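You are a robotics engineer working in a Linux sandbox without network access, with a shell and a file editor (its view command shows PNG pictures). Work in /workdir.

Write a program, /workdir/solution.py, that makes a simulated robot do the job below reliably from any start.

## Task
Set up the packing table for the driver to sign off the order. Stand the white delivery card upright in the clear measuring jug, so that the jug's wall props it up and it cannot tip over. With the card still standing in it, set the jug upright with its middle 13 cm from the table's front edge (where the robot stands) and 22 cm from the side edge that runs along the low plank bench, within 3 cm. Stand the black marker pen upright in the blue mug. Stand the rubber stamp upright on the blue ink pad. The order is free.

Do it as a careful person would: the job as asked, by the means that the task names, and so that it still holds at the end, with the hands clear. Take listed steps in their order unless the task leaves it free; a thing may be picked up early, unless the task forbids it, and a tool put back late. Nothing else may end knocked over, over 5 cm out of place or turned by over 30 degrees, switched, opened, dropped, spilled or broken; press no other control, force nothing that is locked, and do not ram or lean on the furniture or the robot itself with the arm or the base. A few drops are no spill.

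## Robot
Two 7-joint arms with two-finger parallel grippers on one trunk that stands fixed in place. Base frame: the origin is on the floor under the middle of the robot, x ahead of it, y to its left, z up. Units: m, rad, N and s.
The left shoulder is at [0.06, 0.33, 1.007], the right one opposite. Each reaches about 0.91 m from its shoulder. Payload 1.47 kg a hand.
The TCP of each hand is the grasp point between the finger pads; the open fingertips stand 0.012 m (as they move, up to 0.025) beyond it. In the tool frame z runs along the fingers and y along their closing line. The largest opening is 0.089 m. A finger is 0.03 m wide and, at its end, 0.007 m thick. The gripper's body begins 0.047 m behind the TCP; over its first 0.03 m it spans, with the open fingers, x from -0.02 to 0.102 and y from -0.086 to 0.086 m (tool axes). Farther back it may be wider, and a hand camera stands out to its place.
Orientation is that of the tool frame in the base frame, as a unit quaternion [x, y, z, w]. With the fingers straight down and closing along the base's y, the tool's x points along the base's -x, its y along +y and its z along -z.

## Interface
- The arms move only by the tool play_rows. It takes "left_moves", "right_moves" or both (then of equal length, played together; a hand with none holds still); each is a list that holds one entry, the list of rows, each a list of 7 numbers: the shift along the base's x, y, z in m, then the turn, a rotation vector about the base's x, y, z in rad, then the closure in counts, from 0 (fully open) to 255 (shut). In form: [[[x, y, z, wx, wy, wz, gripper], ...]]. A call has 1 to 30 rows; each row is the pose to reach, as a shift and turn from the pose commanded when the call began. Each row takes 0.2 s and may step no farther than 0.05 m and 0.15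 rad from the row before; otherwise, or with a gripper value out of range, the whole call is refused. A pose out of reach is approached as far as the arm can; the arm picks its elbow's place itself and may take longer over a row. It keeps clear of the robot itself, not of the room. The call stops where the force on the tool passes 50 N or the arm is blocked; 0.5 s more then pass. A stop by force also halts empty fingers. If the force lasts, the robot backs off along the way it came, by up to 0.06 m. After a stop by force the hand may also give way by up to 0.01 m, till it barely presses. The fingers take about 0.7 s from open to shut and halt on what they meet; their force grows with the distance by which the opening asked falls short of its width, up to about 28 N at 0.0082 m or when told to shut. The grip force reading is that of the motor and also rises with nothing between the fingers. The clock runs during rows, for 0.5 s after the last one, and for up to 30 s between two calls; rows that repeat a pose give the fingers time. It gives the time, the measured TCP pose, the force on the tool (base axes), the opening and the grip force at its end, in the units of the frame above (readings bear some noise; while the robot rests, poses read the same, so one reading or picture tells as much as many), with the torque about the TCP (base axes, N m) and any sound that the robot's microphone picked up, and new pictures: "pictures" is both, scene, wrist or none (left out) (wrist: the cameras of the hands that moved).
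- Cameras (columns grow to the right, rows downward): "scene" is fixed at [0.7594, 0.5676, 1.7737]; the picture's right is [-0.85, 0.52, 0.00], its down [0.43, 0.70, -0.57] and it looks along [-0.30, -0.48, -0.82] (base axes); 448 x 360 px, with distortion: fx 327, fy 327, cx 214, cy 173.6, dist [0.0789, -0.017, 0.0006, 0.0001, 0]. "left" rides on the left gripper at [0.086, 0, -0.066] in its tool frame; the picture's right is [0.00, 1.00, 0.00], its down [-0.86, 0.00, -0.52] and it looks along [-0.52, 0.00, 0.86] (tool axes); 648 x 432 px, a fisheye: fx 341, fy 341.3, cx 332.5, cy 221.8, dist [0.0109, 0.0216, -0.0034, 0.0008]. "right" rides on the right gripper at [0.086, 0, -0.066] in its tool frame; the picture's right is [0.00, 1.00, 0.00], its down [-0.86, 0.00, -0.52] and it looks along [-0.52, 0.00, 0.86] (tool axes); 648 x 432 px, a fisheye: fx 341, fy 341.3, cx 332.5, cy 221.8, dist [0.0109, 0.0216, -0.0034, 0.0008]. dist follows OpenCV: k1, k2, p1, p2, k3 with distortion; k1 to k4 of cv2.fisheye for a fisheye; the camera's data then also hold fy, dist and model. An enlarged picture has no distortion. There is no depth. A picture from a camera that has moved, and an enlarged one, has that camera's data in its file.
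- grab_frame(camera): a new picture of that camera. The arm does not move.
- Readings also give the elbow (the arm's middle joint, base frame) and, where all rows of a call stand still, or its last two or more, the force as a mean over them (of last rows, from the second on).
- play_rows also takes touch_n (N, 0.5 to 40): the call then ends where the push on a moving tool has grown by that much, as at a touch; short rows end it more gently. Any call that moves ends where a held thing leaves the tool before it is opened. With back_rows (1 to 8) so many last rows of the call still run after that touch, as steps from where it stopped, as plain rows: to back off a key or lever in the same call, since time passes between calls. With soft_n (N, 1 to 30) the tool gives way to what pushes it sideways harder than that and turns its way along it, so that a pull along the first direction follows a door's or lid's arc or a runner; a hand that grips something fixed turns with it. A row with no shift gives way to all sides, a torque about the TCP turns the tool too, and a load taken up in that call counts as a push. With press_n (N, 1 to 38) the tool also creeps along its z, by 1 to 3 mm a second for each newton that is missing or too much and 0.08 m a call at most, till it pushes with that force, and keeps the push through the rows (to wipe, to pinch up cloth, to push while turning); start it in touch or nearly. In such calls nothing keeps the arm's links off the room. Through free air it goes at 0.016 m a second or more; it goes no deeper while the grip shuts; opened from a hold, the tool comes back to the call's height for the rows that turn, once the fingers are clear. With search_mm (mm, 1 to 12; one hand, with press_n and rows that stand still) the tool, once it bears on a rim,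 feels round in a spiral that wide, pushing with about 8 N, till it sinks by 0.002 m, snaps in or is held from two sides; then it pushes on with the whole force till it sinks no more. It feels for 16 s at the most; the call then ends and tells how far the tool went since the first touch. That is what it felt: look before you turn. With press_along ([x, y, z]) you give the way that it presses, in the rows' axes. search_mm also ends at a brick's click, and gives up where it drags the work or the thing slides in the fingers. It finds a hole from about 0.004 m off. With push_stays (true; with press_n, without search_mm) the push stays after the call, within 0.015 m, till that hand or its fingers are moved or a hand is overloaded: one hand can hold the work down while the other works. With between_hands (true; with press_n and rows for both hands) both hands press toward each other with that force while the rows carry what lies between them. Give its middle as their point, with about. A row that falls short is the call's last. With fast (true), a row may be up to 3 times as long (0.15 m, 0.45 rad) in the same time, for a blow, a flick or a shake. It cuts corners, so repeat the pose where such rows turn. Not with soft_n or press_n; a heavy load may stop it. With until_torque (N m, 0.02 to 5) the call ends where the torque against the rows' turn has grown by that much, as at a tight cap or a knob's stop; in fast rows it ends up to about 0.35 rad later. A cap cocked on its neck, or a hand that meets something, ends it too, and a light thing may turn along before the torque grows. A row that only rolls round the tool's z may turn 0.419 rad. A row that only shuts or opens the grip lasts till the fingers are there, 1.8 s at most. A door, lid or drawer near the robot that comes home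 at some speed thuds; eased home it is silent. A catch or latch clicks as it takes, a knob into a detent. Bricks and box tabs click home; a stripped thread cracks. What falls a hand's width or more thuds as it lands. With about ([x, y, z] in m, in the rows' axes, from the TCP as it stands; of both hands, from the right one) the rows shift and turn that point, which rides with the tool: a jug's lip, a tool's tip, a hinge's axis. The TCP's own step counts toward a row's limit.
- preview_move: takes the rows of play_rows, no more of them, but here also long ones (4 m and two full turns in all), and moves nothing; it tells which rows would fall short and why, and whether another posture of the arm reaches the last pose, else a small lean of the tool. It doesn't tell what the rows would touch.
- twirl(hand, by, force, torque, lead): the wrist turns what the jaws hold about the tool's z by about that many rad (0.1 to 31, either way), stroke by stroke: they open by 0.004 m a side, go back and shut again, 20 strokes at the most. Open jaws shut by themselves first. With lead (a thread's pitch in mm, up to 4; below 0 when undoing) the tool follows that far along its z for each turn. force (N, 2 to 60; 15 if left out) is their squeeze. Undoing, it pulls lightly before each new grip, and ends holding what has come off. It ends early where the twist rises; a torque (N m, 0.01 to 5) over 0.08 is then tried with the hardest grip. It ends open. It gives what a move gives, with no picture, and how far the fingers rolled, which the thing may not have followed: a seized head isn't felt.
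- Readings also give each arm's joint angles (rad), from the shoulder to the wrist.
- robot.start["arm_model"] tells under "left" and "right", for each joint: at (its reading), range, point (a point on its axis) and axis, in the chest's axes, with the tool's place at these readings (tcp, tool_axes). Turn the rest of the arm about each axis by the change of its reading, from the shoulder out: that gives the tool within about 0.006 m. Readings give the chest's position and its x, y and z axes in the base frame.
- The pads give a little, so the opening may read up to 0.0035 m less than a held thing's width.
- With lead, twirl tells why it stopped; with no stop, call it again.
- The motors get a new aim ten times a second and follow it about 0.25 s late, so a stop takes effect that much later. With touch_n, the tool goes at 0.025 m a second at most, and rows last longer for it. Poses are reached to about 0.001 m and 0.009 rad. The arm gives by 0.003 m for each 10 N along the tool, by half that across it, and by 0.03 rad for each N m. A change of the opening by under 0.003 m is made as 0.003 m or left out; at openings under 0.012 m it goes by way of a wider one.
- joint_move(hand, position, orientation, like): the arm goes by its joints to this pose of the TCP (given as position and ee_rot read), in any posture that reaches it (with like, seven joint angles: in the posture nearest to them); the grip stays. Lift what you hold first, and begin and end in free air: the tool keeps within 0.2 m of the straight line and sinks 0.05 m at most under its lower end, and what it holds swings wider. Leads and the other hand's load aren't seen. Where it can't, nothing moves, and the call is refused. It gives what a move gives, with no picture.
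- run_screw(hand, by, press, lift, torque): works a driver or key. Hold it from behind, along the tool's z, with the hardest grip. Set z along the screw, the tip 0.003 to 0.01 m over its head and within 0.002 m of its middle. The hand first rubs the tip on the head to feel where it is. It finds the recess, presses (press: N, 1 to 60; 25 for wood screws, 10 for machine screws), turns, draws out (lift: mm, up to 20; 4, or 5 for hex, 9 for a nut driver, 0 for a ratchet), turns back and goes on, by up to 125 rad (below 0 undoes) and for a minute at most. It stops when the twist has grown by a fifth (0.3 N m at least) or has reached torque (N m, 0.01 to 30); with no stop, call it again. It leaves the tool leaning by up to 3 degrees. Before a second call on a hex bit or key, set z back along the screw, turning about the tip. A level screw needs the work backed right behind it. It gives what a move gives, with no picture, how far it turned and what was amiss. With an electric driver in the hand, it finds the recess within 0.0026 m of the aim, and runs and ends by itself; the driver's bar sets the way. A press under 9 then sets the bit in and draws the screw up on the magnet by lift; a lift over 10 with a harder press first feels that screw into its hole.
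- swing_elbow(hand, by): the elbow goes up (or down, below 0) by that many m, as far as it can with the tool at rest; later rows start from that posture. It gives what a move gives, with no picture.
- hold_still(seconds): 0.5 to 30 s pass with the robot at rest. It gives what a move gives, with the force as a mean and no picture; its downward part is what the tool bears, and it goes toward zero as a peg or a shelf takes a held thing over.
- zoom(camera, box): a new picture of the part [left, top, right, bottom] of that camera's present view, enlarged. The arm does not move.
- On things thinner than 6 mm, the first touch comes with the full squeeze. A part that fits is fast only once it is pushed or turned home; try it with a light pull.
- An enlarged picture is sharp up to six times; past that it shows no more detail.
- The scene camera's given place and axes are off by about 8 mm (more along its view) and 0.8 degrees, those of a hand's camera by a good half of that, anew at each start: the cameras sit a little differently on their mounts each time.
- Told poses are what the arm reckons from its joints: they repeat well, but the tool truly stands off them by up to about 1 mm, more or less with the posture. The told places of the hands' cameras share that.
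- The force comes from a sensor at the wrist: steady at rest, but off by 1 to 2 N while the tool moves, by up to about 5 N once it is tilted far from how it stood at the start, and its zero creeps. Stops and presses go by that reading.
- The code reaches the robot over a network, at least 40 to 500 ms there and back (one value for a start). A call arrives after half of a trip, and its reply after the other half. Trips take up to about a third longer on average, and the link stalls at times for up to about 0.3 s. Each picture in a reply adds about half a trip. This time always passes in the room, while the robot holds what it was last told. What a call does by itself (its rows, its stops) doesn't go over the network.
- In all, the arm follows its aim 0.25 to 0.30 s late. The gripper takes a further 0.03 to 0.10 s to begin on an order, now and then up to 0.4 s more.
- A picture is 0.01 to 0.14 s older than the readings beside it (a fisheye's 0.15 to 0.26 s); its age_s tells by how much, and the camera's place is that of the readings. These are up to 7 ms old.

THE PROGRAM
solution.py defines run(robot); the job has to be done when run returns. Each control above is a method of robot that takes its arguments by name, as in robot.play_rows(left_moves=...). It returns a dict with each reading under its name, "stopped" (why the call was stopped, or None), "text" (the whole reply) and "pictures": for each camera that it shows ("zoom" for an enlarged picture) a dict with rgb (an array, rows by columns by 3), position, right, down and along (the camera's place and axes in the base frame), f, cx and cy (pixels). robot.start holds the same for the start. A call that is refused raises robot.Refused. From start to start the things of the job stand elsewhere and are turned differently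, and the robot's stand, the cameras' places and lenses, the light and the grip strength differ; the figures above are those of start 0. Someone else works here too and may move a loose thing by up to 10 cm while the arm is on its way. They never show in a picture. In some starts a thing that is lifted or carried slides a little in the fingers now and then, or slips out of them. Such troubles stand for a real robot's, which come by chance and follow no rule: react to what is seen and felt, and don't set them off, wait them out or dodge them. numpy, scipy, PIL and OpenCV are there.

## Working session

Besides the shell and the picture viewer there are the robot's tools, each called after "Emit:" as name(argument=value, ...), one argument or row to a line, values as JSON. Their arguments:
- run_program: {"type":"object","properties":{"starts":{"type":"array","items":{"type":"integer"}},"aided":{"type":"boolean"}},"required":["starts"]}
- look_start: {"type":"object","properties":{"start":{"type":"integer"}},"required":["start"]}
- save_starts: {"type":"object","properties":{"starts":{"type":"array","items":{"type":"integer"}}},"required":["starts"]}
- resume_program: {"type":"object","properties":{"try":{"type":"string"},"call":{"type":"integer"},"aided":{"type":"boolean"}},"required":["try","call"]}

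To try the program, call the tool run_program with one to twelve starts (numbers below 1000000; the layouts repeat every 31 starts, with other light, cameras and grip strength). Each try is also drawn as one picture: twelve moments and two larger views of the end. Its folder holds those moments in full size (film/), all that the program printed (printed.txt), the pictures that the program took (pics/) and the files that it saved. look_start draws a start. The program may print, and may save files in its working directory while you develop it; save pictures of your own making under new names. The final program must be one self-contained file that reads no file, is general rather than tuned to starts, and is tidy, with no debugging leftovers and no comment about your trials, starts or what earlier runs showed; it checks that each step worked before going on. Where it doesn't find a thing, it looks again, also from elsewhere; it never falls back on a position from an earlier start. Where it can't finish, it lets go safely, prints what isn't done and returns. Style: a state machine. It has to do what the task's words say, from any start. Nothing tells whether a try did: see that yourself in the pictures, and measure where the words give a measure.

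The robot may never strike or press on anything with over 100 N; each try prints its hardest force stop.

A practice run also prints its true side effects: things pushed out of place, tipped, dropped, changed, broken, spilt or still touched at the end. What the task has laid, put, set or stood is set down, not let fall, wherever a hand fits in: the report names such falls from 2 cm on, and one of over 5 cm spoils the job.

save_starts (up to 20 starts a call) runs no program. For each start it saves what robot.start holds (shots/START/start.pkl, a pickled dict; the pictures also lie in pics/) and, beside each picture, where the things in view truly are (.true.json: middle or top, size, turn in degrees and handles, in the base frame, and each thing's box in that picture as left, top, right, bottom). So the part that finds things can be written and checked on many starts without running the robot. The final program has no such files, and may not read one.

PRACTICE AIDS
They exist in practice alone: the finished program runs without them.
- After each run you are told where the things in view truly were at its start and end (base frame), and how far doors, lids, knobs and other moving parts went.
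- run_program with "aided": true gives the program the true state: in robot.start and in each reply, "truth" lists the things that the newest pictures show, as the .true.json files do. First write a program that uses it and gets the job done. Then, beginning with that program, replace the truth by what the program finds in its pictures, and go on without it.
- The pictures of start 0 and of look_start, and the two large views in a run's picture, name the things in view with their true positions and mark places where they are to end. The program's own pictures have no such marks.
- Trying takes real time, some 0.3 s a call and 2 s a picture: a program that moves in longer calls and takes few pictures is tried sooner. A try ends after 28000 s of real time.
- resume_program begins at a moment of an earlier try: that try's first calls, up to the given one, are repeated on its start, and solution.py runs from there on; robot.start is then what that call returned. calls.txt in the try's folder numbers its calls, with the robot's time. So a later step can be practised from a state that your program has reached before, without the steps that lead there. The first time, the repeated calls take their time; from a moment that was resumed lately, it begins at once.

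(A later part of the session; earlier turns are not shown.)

```bash
cd /workdir && wc -l src/* && cat src/a_base.py src/b_vision.py
```

```text
  148 src/a_base.py
  245 src/b_vision.py
  132 src/c_arm.py
  739 src/d_job.py
  121 src/motion0.py
  154 src/proto.py
   70 src/protohead.py
   33 src/test1.py
   74 src/z_debug.py
 1716 total
"""Sets up the packing table: card into the jug, jug to its place, stamp onto the ink pad, pen into the mug.

A state machine (Job) drives two arms (Arm). It keeps a model of the table and of the things on it (Room), which it
fills and checks by fitting each thing's outline to the pictures of the hand cameras (View, fit). Poses are 4 x 4
matrices in the base frame; lengths are in metres and angles in radians.
"""
from enum import Enum, auto
from itertools import chain, combinations, islice, product

import cv2
import numpy as np
from numpy import pi, radians
from numpy.linalg import inv, norm
from scipy.optimize import least_squares
from scipy.spatial.transform import Rotation

# The table's frame has its origin on top, at the corner by the bench (to the robot's right): x runs back from the
# front edge and y along it.
TABLE_HEIGHT = 0.82                  # nominal; measured with the cameras and by touch
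JUG_PLACE = np.array([0.13, 0.22])
WORK_AREA = (0.0, 0.15), (0.32, 1.3)   # where loose things are searched for
STOCK_LINE, STOCK_HEIGHT = 0.26, 0.05  # behind this line lie staplers and bagged buns

# A thing's frame lies in the middle of the card and of the pen (x to its cap), on the ink (y to the lid), and under
# the middle of the stamp, the jug and the mug (x to the handle).
CARD_LENGTH, CARD_WIDTH, CARD_THICKNESS = 0.127, 0.076, 0.002
JUG_HEIGHT, JUG_RIM, JUG_BASE, JUG_FLOOR = 0.145, 0.0585, 0.049, 0.005
JUG_HANDLE = np.array([0.093, 0.0, 0.125])
PEN_LENGTH, PEN_RADIUS = 0.135, 0.009
MUG_HEIGHT, MUG_RADIUS, MUG_FLOOR = 0.095, 0.039, 0.008
STAMP_BLOCK, KNOB_HEIGHT, KNOB_RADIUS = (0.062, 0.032, 0.022), 0.062, 0.016
PAD_LENGTH, PAD_WIDTH, PAD_HEIGHT = 0.1, 0.062, 0.014

OPEN = 0.089
CAMERA_PLACE, CAMERA_PITCH = np.array([0.086, 0.0, -0.066]), radians(31.2)
UP = np.array([0.0, 0.0, 1.0])


class Setback(Exception):
    """A step did not go as planned."""


# ---------------------------------------------------------------------------------------------------- geometry

def unit(v):
    v = np.asarray(v, float)
    return v / np.maximum(norm(v, axis=-1, keepdims=True), 1e-9)


def heading(angle):
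    return np.stack([np.cos(angle), np.sin(angle), 0.0 * angle], -1)


def bearing(v):
    return np.arctan2(v[1], v[0])


def wrap(angle, period=2 * pi):
    return (angle + period / 2) % period - period / 2


def turn(vector):
    return Rotation.from_rotvec(vector).as_matrix()


def turn_between(a, b):
    return Rotation.from_matrix(b[:3, :3] @ a[:3, :3].T).as_rotvec()


def pose(place=(0, 0, 0), axes=np.eye(3)):
    result = np.eye(4)
    result[:3, :3], result[:3, 3] = axes, place
    return result


def planar(x, y, angle):
    """Poses shifted in the x-y plane and turned about z; takes numbers or arrays."""
    x, y, angle = np.broadcast_arrays(x, y, angle)
    result = np.tile(np.eye(4), x.shape + (1, 1))
    result[..., :3, 0], result[..., :3, 1] = heading(angle), heading(angle + pi / 2)
    result[..., 0, 3], result[..., 1, 3] = x, y
    return result


def shifted(a, shift):
    return pose(a[:3, 3] + shift, a[:3, :3])


def backed(a, distance):
    """A tool pose drawn back along its fingers."""
    return shifted(a, -distance * a[:3, 2])


def blend(a, b, share):
    return pose(a[:3, 3] + share * (b[:3, 3] - a[:3, 3]), turn(share * turn_between(a, b)) @ a[:3, :3])


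def line(a, b, count):
    return [blend(a, b, share) for share in np.linspace(0, 1, count)]


def apart(a, b):
    return norm(a[:3, 3] - b[:3, 3]), norm(turn_between(a, b))


def placed(poses, points):
    """Points given in the frame of one pose or of many, in the frame that the poses are given in."""
    origin = poses[:3, 3] if poses.ndim == 2 else poses[..., None, :3, 3]
    return np.asarray(points, poses.dtype) @ np.swapaxes(poses[..., :3, :3], -1, -2) + origin


def aim(azimuth, tilt=0.0, roll=0.0):
    """Tool axes with the fingers tilted from straight down toward the azimuth; unrolled, the camera is on top."""
    return turn(UP * azimuth) @ turn([0, -tilt, 0]) @ np.diag([1.0, -1.0, -1.0]) @ turn(UP * roll)


def lattice(low, high, step=0.02):
    """Points that fill a box, its corners included."""
    ticks = [np.linspace(a, b, int(np.ceil((b - a) / step - 1e-6)) + 1) for a, b in zip(low, high)]
    return np.stack(np.meshgrid(*ticks), -1).reshape(-1, len(ticks))


def ring(radius, height, count=16):
    return radius * heading(np.arange(count) * 2 * pi / count) + height * UP


def tip_length(opening):
    """How far the fingertips stand beyond the TCP; the fingers swing on a parallel linkage."""
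    return np.sqrt(0.055 ** 2 - (opening / 2 - 0.009) ** 2) - 0.030


def finger_points(opening):
    """The blade and the linkage of the finger on the tool's +y side."""
    y, z = opening / 2, tip_length(opening)
    blade = lattice([-0.015, y, z - 0.036], [0.015, y + 0.009, z])
    linkage = np.vstack([lattice([-0.017, y + 0.022, z - 0.042], [0.017, y + 0.022, z - 0.042]),
                         lattice([-0.02, y + 0.04, z - 0.085], [0.02, y + 0.04, z - 0.058])])
    return blade, linkage


def hand_points(opening):
    """The hand in the tool frame: its two blades, and all the rest of it with camera and wrist."""
    blade, linkage = finger_points(opening)
    rest = [linkage, linkage * [1, -1, 1], lattice([-0.02, -0.04, -0.047], [0.02, 0.04, -0.047]),
            lattice([-0.04, -0.055, -0.27], [0.04, 0.055, -0.09], 0.045),
            lattice([0.055, -0.025, -0.1], [0.103, 0.025, -0.047], 0.027)]
    return np.vstack([blade, blade * [1, -1, 1]]), np.vstack(rest)



# ---------------------------------------------------------------------------------------------------- pictures

def pixels(lens, seen):
    """Where points given in a camera's frame fall in its picture."""
    x, y, z = seen[..., 0], seen[..., 1], seen[..., 2]
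    if lens.get("model") == "fisheye":
        radius = np.hypot(x, y) + 1e-9
        angle = np.arctan2(radius, z)
        square, (k1, k2, k3, k4) = angle * angle, map(float, lens["dist"])
        scale = angle * (1 + square * (k1 + square * (k2 + square * (k3 + square * k4)))) / radius
    else:
        scale = 1 / np.maximum(z, 1e-3)
    return np.stack([lens["cx"] + lens["f"] * x * scale, lens["cy"] + lens.get("fy", lens["f"]) * y * scale], -1)


class View:
    """A hand camera's picture without distortion, as a pyramid of four layers: the logarithms of red, green and
    blue, and a weight that is zero wherever the picture ends or a hand hides the scene."""

    def __init__(self, picture, arm):
        self.arm = arm
        self.told = pose(picture["position"], np.column_stack([picture[key] for key in ("right", "down", "along")]))
        self.lens = {key: float(picture[key]) for key in ("f", "cx", "cy")}
        colour = np.log(picture["rgb"].astype(np.float32) + 10)
        weight = np.ones(colour.shape[:2], np.float32)
        if picture.get("model") == "fisheye":
            self.lens.update(cx=480.0, cy=300.0)
            rays = np.dstack([*np.meshgrid(np.arange(-480, 480), np.arange(-300, 300)), np.full((600, 960), picture["f"])])
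            source = pixels(picture, rays).astype(np.float32)
            colour = cv2.remap(colour, source, None, cv2.INTER_LINEAR, borderMode=cv2.BORDER_REPLICATE)
            weight = cv2.remap(weight, source, None, cv2.INTER_NEAREST)
        for hand in (arm, arm.other):
            blade, linkage = finger_points(hand.width)
            knuckle = np.vstack([linkage, blade[blade[:, 2] == blade[:, 2].min()], [0, 0, -0.07]])
            parts = [part * [1, side, 1] for part in (blade, knuckle) for side in (1, -1)]
            for part in parts + ([] if hand is arm else [lattice([-0.04, -0.055, -0.2], [0.04, 0.055, -0.07])]):
                seen = placed(inv(self.pose) @ hand.pose, part)
                if seen[:, 2].min() > 0.01:
                    hull = cv2.convexHull(pixels(self.lens, seen).astype(np.int32))
                    cv2.fillConvexPoly(weight, hull, 0)
                    cv2.polylines(weight, [hull], True, 0, 14)
        self.levels = [np.dstack([cv2.GaussianBlur(colour, (0, 0), 0.7), weight])]
        for _ in range(5):
            self.levels.append(cv2.pyrDown(self.levels[-1]))

    @property
    def pose(self):
        return self.told @ self.arm.mount

    def sample(self, seen, level=0):
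        """The layers at rows of points given in the camera's frame."""
        spots = (pixels(self.lens, seen) / 2 ** level).astype(np.float32)
        return cv2.remap(self.levels[level], spots, None, cv2.INTER_LINEAR)


def calibrate(views, table):
    """Corrects the mounts of the cameras so that the table's grain falls on the same places in all the views."""
    step = 0.00125
    x, y = np.meshgrid(np.arange(0.0, 0.32, step), np.arange(0.0, 1.3, step))
    top = placed(table, np.dstack([x, y, 0 * x]))
    grains, masks = [], []
    for view in views:
        layers = view.sample(placed(inv(view.pose), top))
        grey = layers[..., :3].mean(-1)
        grain = cv2.GaussianBlur(grey, (0, 0), 1) - cv2.GaussianBlur(grey, (0, 0), 6)
        grain /= np.sqrt(cv2.GaussianBlur(grain * grain, (0, 0), 8)) + 0.01
        grains.append(np.clip(128 + 45 * grain, 0, 255).astype(np.uint8))
        masks.append(cv2.erode((layers[..., 3] > 0.99).astype(np.uint8), np.ones((31, 31))))
    matches = []
    for a, b in combinations(range(len(views)), 2):
        here = cv2.goodFeaturesToTrack(grains[a], 150, 0.05, 12, mask=masks[a] & masks[b], blockSize=15)
        if here is None:
            continue
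        there = cv2.calcOpticalFlowPyrLK(grains[a], grains[b], here, None, winSize=(25, 25), maxLevel=2)[0]
        alike = [np.corrcoef(cv2.getRectSubPix(grains[a], (25, 25), p).ravel(),
                             cv2.getRectSubPix(grains[b], (25, 25), q).ravel())[0, 1] > 0.75
                 for p, q in zip(here[:, 0].tolist(), there[:, 0].tolist())]
        matches.append([(views[i], placed(inv(views[i].pose) @ table, np.pad(spots[alike, 0] * step, ((0, 0), (0, 1)))))
                        for i, spots in ((a, here), (b, there))])
    arms = list(dict.fromkeys(view.arm for view in views))

    def on_top(view, rays):
        eye = inv(table) @ view.pose
        rays = rays @ eye[:3, :3].T
        return eye[:2, 3] - rays[:, :2] / rays[:, 2:] * eye[2, 3]

    def misfits(numbers):
        for arm, (shift, twist) in zip(arms, numbers.reshape(-1, 2, 3)):
            arm.mount = pose(0.004 * shift, turn(0.007 * twist))
        return np.concatenate([0.7 * numbers] + [(on_top(*a) - on_top(*b)).ravel() / 0.0007 for a, b in matches])

    numbers = least_squares(misfits, np.zeros(6 * len(arms)), loss="soft_l1").x
    misfits(least_squares(misfits, numbers, loss="cauchy").x)


# ---------------------------------------------------------------------------------------------------- outlines

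EDGE = np.dtype([("point", "f4", 3), ("along", "f4", 3), ("outward", "f4", 3), ("face", "f4", 3), ("radius", "f4"),
                 ("corner", "f4"), ("tint", "f4", 3), ("profile", "f4", 3)])
STEP, STRIPE = (1, 0, -1), (-0.5, 1, -0.5)      # weights of the colours just inside an edge, on it and just outside
# How a colour differs from what lies around it, as weights of the logarithms of red, green and blue.
PALE, WHITE, BLACK, BLUE = (0, 0, 3), (1, 1, 1), (-4, 0, 0), (-2, 0, 3)
WOOD, GLASS, HAZE, TABLE = (5, 0, -1), (-9, 0, 17), (-10, 0, 14), (8, -4, -2)


def edge(start, end, tint, count, outward=None, face=(0, 0, 0), radius=0.0, corner=0.0, profile=STEP):
    """Samples of a straight edge, with the thing to its left as seen from above unless outward says otherwise.

    With a radius it is one side of a cylinder or ball round that line. An edge on a face shows only while the face
    is turned to the camera, and that of a box (corner 0.7) only while it is part of the silhouette.
    """
    span = np.subtract(end, start)
    outward = unit(np.cross(span, UP) * (not radius) if outward is None else outward)
    return np.array([(start + span * (i + 0.5) / count, unit(span), outward, unit(face), radius, corner, tint, profile)
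                     for i in range(count)], EDGE)


def path(corners, tint, count=1, **options):
    return np.concatenate([edge(a, b, tint, count, **options) for a, b in zip(corners, corners[1:])])


def rectangle(centre, length, width, tint, count):
    corners = np.array([[1, 1, 0], [-1, 1, 0], [-1, -1, 0], [1, -1, 0], [1, 1, 0]]) * [length / 2, width / 2, 0]
    return path(corners + centre, tint, count)


def circle(radius, height, tint, count):
    corners = ring(radius / np.cos(pi / count), height, count)
    return path([*corners, corners[0]], tint)


def band(x, radius, tint, outward):
    """A change of colour round a cylinder that lies along the x axis."""
    corners = ring(radius, x, 14)[:, ::-1]
    return np.concatenate([edge(a, b, tint, 1, (outward, 0, 0), (a + b) * [0, 1, 1])
                           for a, b in zip(corners, np.roll(corners, 1, 0))])


def rod(start, end, radius, tint, count):
    return np.concatenate([edge(a, b, tint, count, radius=radius) for a, b in ((start, end), (end, start))])


def ball(centre, radius, tint):
    return np.concatenate([rod(centre - 1e-4 * way, centre + 1e-4 * way, radius, tint, 1)
                           for way in np.vstack([ring(1, 0, 8)[:4], ring(1, 1, 4)])])


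def box(low, high, tint, counts):
    edges = []
    for axis, signs in product(range(3), product([1, -1], repeat=2)):
        outward = np.insert(signs, axis, 0)
        start, end = np.where(outward > 0, high, low), np.where(outward < 0, low, high)
        edges.append(edge(start, end, tint, counts[axis], outward, corner=0.707))
    return np.concatenate(edges)


def jug_outline():
    angles = np.linspace(0, 2 * pi, 57)
    radii = np.interp(np.abs(angles - pi), radians([0, 7, 19, 32]), [0.0715, 0.07, 0.062, JUG_RIM])
    handle = np.array([[0.063, -0.011, 0.136], [0.097, -0.011, 0.13], [0.097, 0.011, 0.13], [0.063, 0.011, 0.136]])
    rim = radii[:, None] * heading(angles) + JUG_HEIGHT * UP
    return [path(rim, GLASS, profile=STRIPE), path(rim[::2] * [1.02, 1.02, 1], HAZE),
            circle(JUG_BASE - 0.002, JUG_FLOOR, HAZE, 24), path(handle, HAZE, 4)]


def pen_outline():
    barrel, cap, tip = np.outer([-0.059, 0.02, PEN_LENGTH / 2], [1, 0, 0])
    return [rod(barrel, cap, PEN_RADIUS - 0.0005, PALE, 7), rod(cap, tip, PEN_RADIUS, BLACK, 4),
            band(cap[0], PEN_RADIUS, WHITE, 1), band(barrel[0], PEN_RADIUS, WHITE, -1)]


def mug_outline():
    handle = np.array([[0.05, 0, 0.078], [0.07, 0, 0.066], [0.07, 0, 0.045]])
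    return [circle(MUG_RADIUS - 0.0003, MUG_HEIGHT, WHITE, 24), rod(0.015 * UP, 0.085 * UP, MUG_RADIUS, BLUE, 3),
            rod(*handle[:2], 0.0065, BLUE, 4), rod(*handle[1:], 0.0065, BLUE, 2)]


OUTLINES = {name: np.concatenate(parts) for name, parts in {
    "table": [edge((0, 1.2, 0), (0.003, 0.07, 0), TABLE, 50), edge((0.006, 0.06, 0), (0.03, 0.04, 0), TABLE, 5),
              edge((0.04, 0.037, 0), (0.25, 0.002, 0), TABLE, 30)],
    "card": [rectangle(0, CARD_LENGTH, CARD_WIDTH, PALE, 8)],
    "jug": jug_outline(),
    "pen": pen_outline(),
    "mug": mug_outline(),
    "stamp": [box((-0.03, -0.0145, 0.005), (0.03, 0.0145, 0.0165), WOOD, (6, 4, 2)),
              ball(KNOB_HEIGHT * UP, KNOB_RADIUS - 0.0005, WOOD), rod(0.024 * UP, 0.036 * UP, 0.007, WOOD, 2)],
    "pad": [rectangle(0, PAD_LENGTH, PAD_WIDTH, BLUE, 7), rectangle((0, 0.072, -0.007), 0.11, 0.072, HAZE, 3)],
}.items()}


def agreement(edges, views, poses, reach):
    """How well an outline at each of the poses agrees with the pictures, from -1 to 1. The colours are compared at
    the distance reach to either side of each edge."""
    total, shown, wanted = np.zeros((3, len(poses)))
    for view in views:
        local = (inv(view.pose) @ poses).astype(np.float32)
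        centres = placed(local, [edges["point"].mean(0)])[:, 0]
        chosen = np.flatnonzero(centres[:, 2] > 0.5 * norm(centres, axis=1))
        for batch in (chosen[i:i + 500] for i in range(0, len(chosen), 500)):
            axes, points = local[batch, :3, :3], placed(local[batch], edges["point"])
            rays = points @ axes
            sideways = np.cross(rays, edges["along"])
            sideways /= np.sqrt(np.einsum("pek,pek->pe", sideways, sideways))[..., None] + 1e-9
            facing = np.einsum("pek,ek->pe", sideways, edges["outward"])
            showing = (np.abs(facing) >= edges["corner"]) & (np.einsum("pek,ek->pe", rays, edges["face"]) <= 0)
            sideways = np.where(facing[..., None] < 0, -sideways, sideways) @ axes.swapaxes(1, 2)
            pixel = float(np.median(points[..., ::5, 2].clip(0.03))) / view.lens["f"]
            level, span = int(np.clip(np.log2(reach / pixel / 1.5), 0, 5)), max(float(reach), 2.2 * pixel)
            layers = np.array([view.sample(points + sideways * (edges["radius"][:, None] + side * span), level)
                               for side in (-1, 0, 1)])
            contrast = np.einsum("spek,sek->pe", layers[..., :3], edges["profile"].T[..., None] * edges["tint"])
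            weight = layers[..., 3].min(0) * showing
            total[batch] += (weight * np.tanh(contrast)).sum(1)
            shown[batch] += weight.sum(1)
            wanted[batch] = showing.sum(1)
    return total / np.maximum(shown, 0.6 * wanted + 1e-6)


def fit(name, views, guesses, reach, planes=(np.eye(3),), expected=None):
    """The pose that agrees best with the pictures, and its agreement.

    One guess has to be right to within the reach; the guesses may come in rows of which only the best one counts.
    They are shifted and turned in the x-y plane of each of the given sets of axes, in ever smaller steps. Where a
    pose is expected, straying from it costs a little.
    """
    edges = OUTLINES[name]
    middle = edges["point"].mean(0)
    extent = norm(edges["point"] - middle, axis=1).mean()
    moves = np.array(list(product([0, -1, 1], repeat=3))).T

    def best(options, reach, count):
        scores = agreement(edges, views, options.reshape(-1, 4, 4), reach).reshape(options.shape[:2])
        if expected is not None:
            scores -= 6 * norm(placed(options - expected, edges["point"][::6]), axis=-1).mean(-1)
        rows = np.argsort(-scores.max(1))[:count]
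        return options[rows, scores.argmax(1)[rows]], scores.max()

    poses, score = best(np.reshape(guesses, (len(guesses), -1, 4, 4)), reach, 40)
    for step, plane in product(reach * 0.7 * 0.75 ** np.arange(np.log(0.0002 / reach) / np.log(0.75)), planes):
        frames = np.array([pose(place, plane) for place in placed(poses, [middle])[:, 0]])[:, None]
        options = frames @ planar(*moves * [[step], [step], [step / extent]]) @ inv(frames) @ poses[:, None]
        poses, score = best(options, max(1.5 * step, 0.0012), 1 + int(0.75 * len(poses)))
    return poses[0], score
```

```bash
cd /workdir && cat src/c_arm.py src/z_debug.py dev/build.py
```

```text
# -------------------------------------------------------------------------------------------------------- arms

class Arm:
    """One arm: its kinematics, its moves and its camera."""

    def __init__(self, robot, side):
        self.robot, self.side = robot, side
        model, chest = robot.start["arm_model"][side], np.array(robot.start["chest position"])
        self.zero, self.limits = np.array(model["at"]), np.array(model["range"])
        self.points, self.axes = np.array(model["point"]) + chest, unit(model["axis"])
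        self.tool = pose(model["tcp"] + chest, Rotation.from_matrix(np.transpose(model["tool_axes"])).as_matrix())
        self.shoulder = self.points[1]
        self.stretch = norm(self.points[3] - self.shoulder) + norm(self.points[5] - self.points[3])
        self.other = None            # the other arm
        self.mount = np.eye(4)       # the camera's true pose in its told frame
        self.opening = OPEN          # as commanded
        self.load = None             # the name of what the hand holds
        self.hold = None             # the load's pose in the tool frame
        self.origin = None           # the tool pose at which the load was taken
        self.read(robot.start)

    def read(self, reply):
        self.pose = pose(reply[self.side + "_position"], Rotation.from_quat(reply[self.side + "_ee_rot"]).as_matrix())
        self.width = reply[self.side + "_gripper_width"]

    def forward(self, joints):
        """Tool poses, joint places and joint axes for rows of joint angles."""
        chain = np.tile(np.eye(4), (len(joints), 1, 1))
        places, axes = np.zeros((2, len(joints), 7, 3))
        for i in range(7):
            places[:, i] = chain[:, :3, :3] @ self.points[i] + chain[:, :3, 3]
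            axes[:, i] = chain[:, :3, :3] @ self.axes[i]
            chain[:, :3, :3] = chain[:, :3, :3] @ turn(np.outer(joints[:, i] - self.zero[i], self.axes[i]))
            chain[:, :3, 3] = places[:, i] - chain[:, :3, :3] @ self.points[i]
        return chain @ self.tool, places, axes

    def solve(self, poses):
        """Elbow-up joint angles for an array of poses, and the slack (rad) that is left to the joints at each."""
        shape, goals = np.shape(poses)[:-2], np.reshape(poses, (-1, 4, 4))
        wrist = goals[:, :3, 3] - 0.25 * goals[:, :3, 2] - self.shoulder
        joints = np.tile([0, 0.4, 0, 1.6, 0, 1.2, 0], (len(goals), 1))
        joints[:, 0] = bearing(wrist.T) * self.axes[0, 2]
        free = [0, 1, 3, 4, 5]
        for _ in range(22):
            tool, places, axes = self.forward(joints)
            miss = np.hstack([goals[:, :3, 3] - tool[:, :3, 3], 0.2 * (goals[:, :3, 2] - tool[:, :3, 2])])
            slopes = np.dstack([np.cross(axes, tool[:, None, :3, 3] - places),
                                0.2 * np.cross(axes, tool[:, None, :3, 2])])[:, free]
            step = np.linalg.solve(slopes @ slopes.swapaxes(1, 2) + 2e-4 * np.eye(5), slopes @ miss[..., None])[..., 0]
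            joints[:, free] += step / np.maximum(1, np.abs(step).max(1, keepdims=True) / 0.3)
            joints[:, 5] = np.maximum(joints[:, 5], 0.05)
        tool, places, axes = self.forward(joints)
        has, wants = tool[:, :3, 0], goals[:, :3, 0]
        joints[:, 6] = np.arctan2((np.cross(has, wants) * axes[:, 6]).sum(1), (has * wants).sum(1))
        slack = np.min([(joints - self.limits[:, 0]).min(1), (self.limits[:, 1] - joints).min(1), joints[:, 5],
                        15 * (self.stretch - norm(places[:, 5] - self.shoulder, axis=1))], axis=0)
        slack[norm(miss, axis=1) > 0.002] = -1
        return joints.reshape(*shape, 7), slack.reshape(shape)

    def slack(self, ways):
        """The least slack along each way (a series of poses); below zero where the wrist would have to flip."""
        joints, slack = self.solve(ways)
        flips = (np.abs(np.diff(joints, axis=1)) > 2.5).any((1, 2))
        return np.where(flips, -1, slack.min(1))

    def play(self, poses, **options):
        """Runs the poses as rows. Returns whether the robot stopped them early."""
        poses, closure = list(poses), 255 * (1 - self.opening / OPEN)
        while poses:
            rows = []
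            while poses and len(rows) < 30 and (not rows or norm(rows[-1][3:6]) < 2.6):
                goal = poses.pop(0)
                rows.append([*(goal[:3, 3] - self.pose[:3, 3]), *turn_between(self.pose, goal), closure])
            reply = self.robot.play_rows(**{self.side + "_moves": [np.array(rows).tolist()]}, **options)
            self.read(reply)
            if self.load and self.width < 0.4 * GRIP_WIDTHS[self.load][0]:
                name, self.load = self.load, None
                raise Setback(f"the {name} slipped out of the fingers")
            if reply["stopped"]:
                return True
        return False

    def glide(self, *poses, speed=1.0, settle=2, **options):
        """Goes through the poses, easing in and out. Returns whether the robot stopped early."""
        way = [self.pose, *poses]
        lengths = [max(shift / 0.042, angle / 0.13, 1e-6) / speed for shift, angle in map(apart, way, way[1:])]
        count = int(np.ceil(sum(lengths))) + 2
        pace = np.minimum(3, np.minimum(np.arange(count) + 1, count - np.arange(count)))
        marks = np.interp(np.cumsum(pace) / pace.sum() * sum(lengths), np.cumsum([0] + lengths), range(len(way)))
        legs = np.minimum(marks.astype(int), len(way) - 2)
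        rows = [blend(way[leg], way[leg + 1], mark - leg) for leg, mark in zip(legs, marks)]
        return self.play(rows + [way[-1]] * settle, **options)

    def move(self, *poses, **options):
        """Goes through the poses and makes sure that the hand has arrived."""
        stopped = self.glide(*poses, **options)
        shift, angle = apart(self.pose, poses[-1])
        if shift > 0.006 or angle > 0.05:
            raise Setback(f"the {self.side} hand " + ("met something" if stopped else "fell short"))

    def lower(self, depth, force=2.0):
        """Goes slowly down until the hand feels a touch. Returns whether it did."""
        return self.glide(shifted(self.pose, -UP * depth), speed=0.07, settle=0, touch_n=force)

    def grip(self, opening):
        self.opening = opening
        self.play([self.pose] * 2)

    def view(self, target=None, radius=None):
        """A picture from the hand's camera: the whole of it, or the part within a radius of a target, enlarged."""
        if target is None:
            return View(self.robot.grab_frame(camera=self.side)["pictures"][self.side], self)
        whole = self.robot.start["pictures"][self.side]
        eye = self.pose @ pose(CAMERA_PLACE, turn([0, -CAMERA_PITCH, 0]) @ turn(UP * pi / 2))
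        seen = placed(inv(eye), target)
        middle, half = pixels(whole, seen), whole["f"] * np.arctan(radius / norm(seen))
        box = np.clip([middle - half, middle + half], 0, whole["rgb"].shape[1::-1])
        return View(self.robot.zoom(camera=self.side, box=box.round().astype(int).ravel().tolist())["pictures"]["zoom"],
                    self)

    def find_load(self, views):
        """Measures how the load has slid and turned between the pads. Returns by how much, or None if unseen."""
        pads = self.pose @ pose(axes=turn([pi / 2, 0, 0]))
        x, y = lattice([-0.024, -0.024], [0.024, 0.024], 0.006).T[..., None]
        expected = self.pose @ self.hold
        guesses = pads @ planar(x, y, radians(range(-32, 33, 4))) @ inv(pads) @ expected
        found, score = fit(self.load, views, guesses, 0.004, [pads[:3, :3]], expected)
        if score < 0.3:
            return None
        before, self.hold = self.hold, inv(self.pose) @ found
        return norm(placed(self.hold, BODIES[self.load]) - placed(before, BODIES[self.load]), axis=1).max()


# ======== DEBUG (dev only)
import json as _json, sys as _sys, time as _time, builtins as _b
np.set_printoptions(precision=3, suppress=True, linewidth=200)
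_f = open('log.txt', 'w'); _vf = open('views.jsonl', 'w')
def log(*a):
    _f.write(' '.join(map(str, a)) + '\n'); _f.flush()
def print(*a):
    _b.print(*a); log('PRINT', *a)
_N = {'delivery card': 'card', 'measuring jug': 'jug', 'marker pen': 'pen', 'mug': 'mug', 'rubber stamp': 'stamp', 'ink pad': 'pad', 'packing table front': 'table'}
class _Log:
    def __init__(s, robot):
        s.r = robot; s.start = robot.start; s.Refused = robot.Refused; s.T = {}; s.n = 0; s.job = None; s.note(robot.start)
    def note(s, r):
        for t in r.get('truth', []):
            n = _N.get(t['name'])
            if not n or (n == 'pad' and 'centre' in t): continue
            o = s.T.get(n); s.T[n] = t; k = 'centre' if 'centre' in t else 'top'
            if o and (np.abs(np.subtract(o[k], t[k])).max() > .0015 or abs(o.get('yaw', 0) - t.get('yaw', 0)) > 1 or o.get('tilt') != t.get('tilt')):
                log('      *', n, t[k], t.get('yaw'), t.get('tilt'), t.get('foot_top_z'))
    def __getattr__(s, name):
        def f(**k):
            r = getattr(s.r, name)(**k); s.n += 1
            fr, st = _sys._getframe(1), []
            while fr: st.append(fr.f_code.co_name); fr = fr.f_back
            st = '/'.join(x for x in st[::-1] if x not in ('run', '<module>', '_run_code', '_run_module_as_main', 'run_path', '_run_module_code', 'play', 'glide', 'view', 'f', 'g', 'glimpses'))
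            if name in ('play_rows', 'joint_move'):
                h = k.get('hand') or ('left' if 'left_moves' in k else 'right')
                extra = [x[:150] for x in r['text'].split('\n') if not x.startswith(('left', 'right', 'chest', 'clock', 'stopped'))]
                log(s.n, r['clock'], h[0], r[h + '_position'], 'w', r[h + '_gripper_width'], 'F', r[h + '_ft_force'], st,
                    (r['stopped'] or '').replace('the force on the tool changed by as much as was asked; the commanded pose now lies where the tool stands', 'TOUCH')[:150], extra or '')
            s.note(r)
            if name in ('zoom', 'grab_frame'):
                j = s.job; arm = getattr(j, k['camera'])
                d = dict(call=s.n, ctx=st, side=k['camera'], truth=s.T, table=None if j.room.table is None else j.room.table.tolist(), things={a: b.tolist() for a, b in j.room.things.items()},
                         arms={a.side: dict(pose=a.pose.tolist(), width=a.width, load=a.load, hold=None if a.hold is None else a.hold.tolist(), mount=a.mount.tolist()) for a in (j.left, j.right)})
                _vf.write(_json.dumps(d) + '\n'); _vf.flush()
                log(s.n, 'PIC', st)
            return r
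        return f
def truth_pose(T, n):
    t = T[n]; c = np.array(t.get('centre', t.get('top'))); y = radians(t['yaw'])
    if n == 'table': return pose(c - [.135, .75, 0])
    c = c - dict(jug=.015, mug=.019).get(n, 0) * heading(y)
    if n in ('jug', 'mug', 'stamp'): c[2] = t['foot_top_z'][0]
    return pose(c, turn(UP * y))
_bp = best_plan
def best_plan(slack, gap, cost, *a, **k):
    i = _bp(slack, gap, cost, *a, **k); c = _sys._getframe(1).f_code.co_name
    if i is None: log('   plan', c, 'NONE; max slack %.2f, best gap with slack %.3f' % (slack.max(), np.where(slack > .1, gap, -1).max()))
    elif c not in ('travel', 'face') or gap[i] < .012: log('   plan', c, i, 'of', len(gap), 'slack %.2f gap %.3f cost %.2f' % (slack[i], gap[i], cost[i]))
    return i
_fit, _last, _RB = fit, [None, 0], []
def fit(*a, **k):
    _last[:] = r = _fit(*a, **k); return r
def _spy(cls, meth):
    orig = getattr(cls, meth)
    def g(self, *a, **k):
        t0 = _time.process_time(); r = orig(self, *a, **k); P, s = _last
        n = 'table' if meth == 'find_table' else self.load if meth == 'find_load' else a[0]
        t = _RB[0].T.get(n); e = ''
        if t:
            c = placed(P, dict(stamp=[0, 0, .039], jug=[.015, 0, .0725], mug=[.019, 0, .0475], table=[.135, .75, 0]).get(n, [0, 0, 0]))
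            e = 'err %s yaw %.0f' % ((1e3 * (c - t.get('centre', t.get('top')))).round().astype(int), np.degrees(wrap(bearing(P[:3, 0]) - radians(t['yaw'] + 90 * (n == 'table')), pi if n in ('card', 'stamp') else 2 * pi)))
        log('   see', meth, n, r if meth != 'find_load' else r is not None and round(r, 4), 's %.2f' % s, e, 'up %.2f' % P[2, 2], '%.0fs' % (_time.process_time() - t0))
        return r
    setattr(cls, meth, g)
for _m in ('find_table', 'find', 'find_near', 'find_inside'): _spy(Room, _m)
_spy(Arm, 'find_load')
def run(robot):
    rb = _Log(robot); _RB.append(rb); job = rb.job = Job(rb)
    job.run()
    log('END', {n: (t.get('centre', t.get('top')), t.get('yaw'), t.get('tilt')) for n, t in rb.T.items()}, 'cpu %.0f' % _time.process_time())
import sys
mode=sys.argv[1]
s=''.join(open(f'/workdir/src/{p}.py').read() for p in ('a_base','b_vision','c_arm','d_job'))
open('/workdir/dev/core.py','w').write(s)
if mode!='final': s+=f"\nUSE_TRUTH = {mode=='truth'}\n"+open('/workdir/src/z_debug.py').read()
open('/workdir/solution.py','w').write(s)
compile(s,'solution.py','exec')
```

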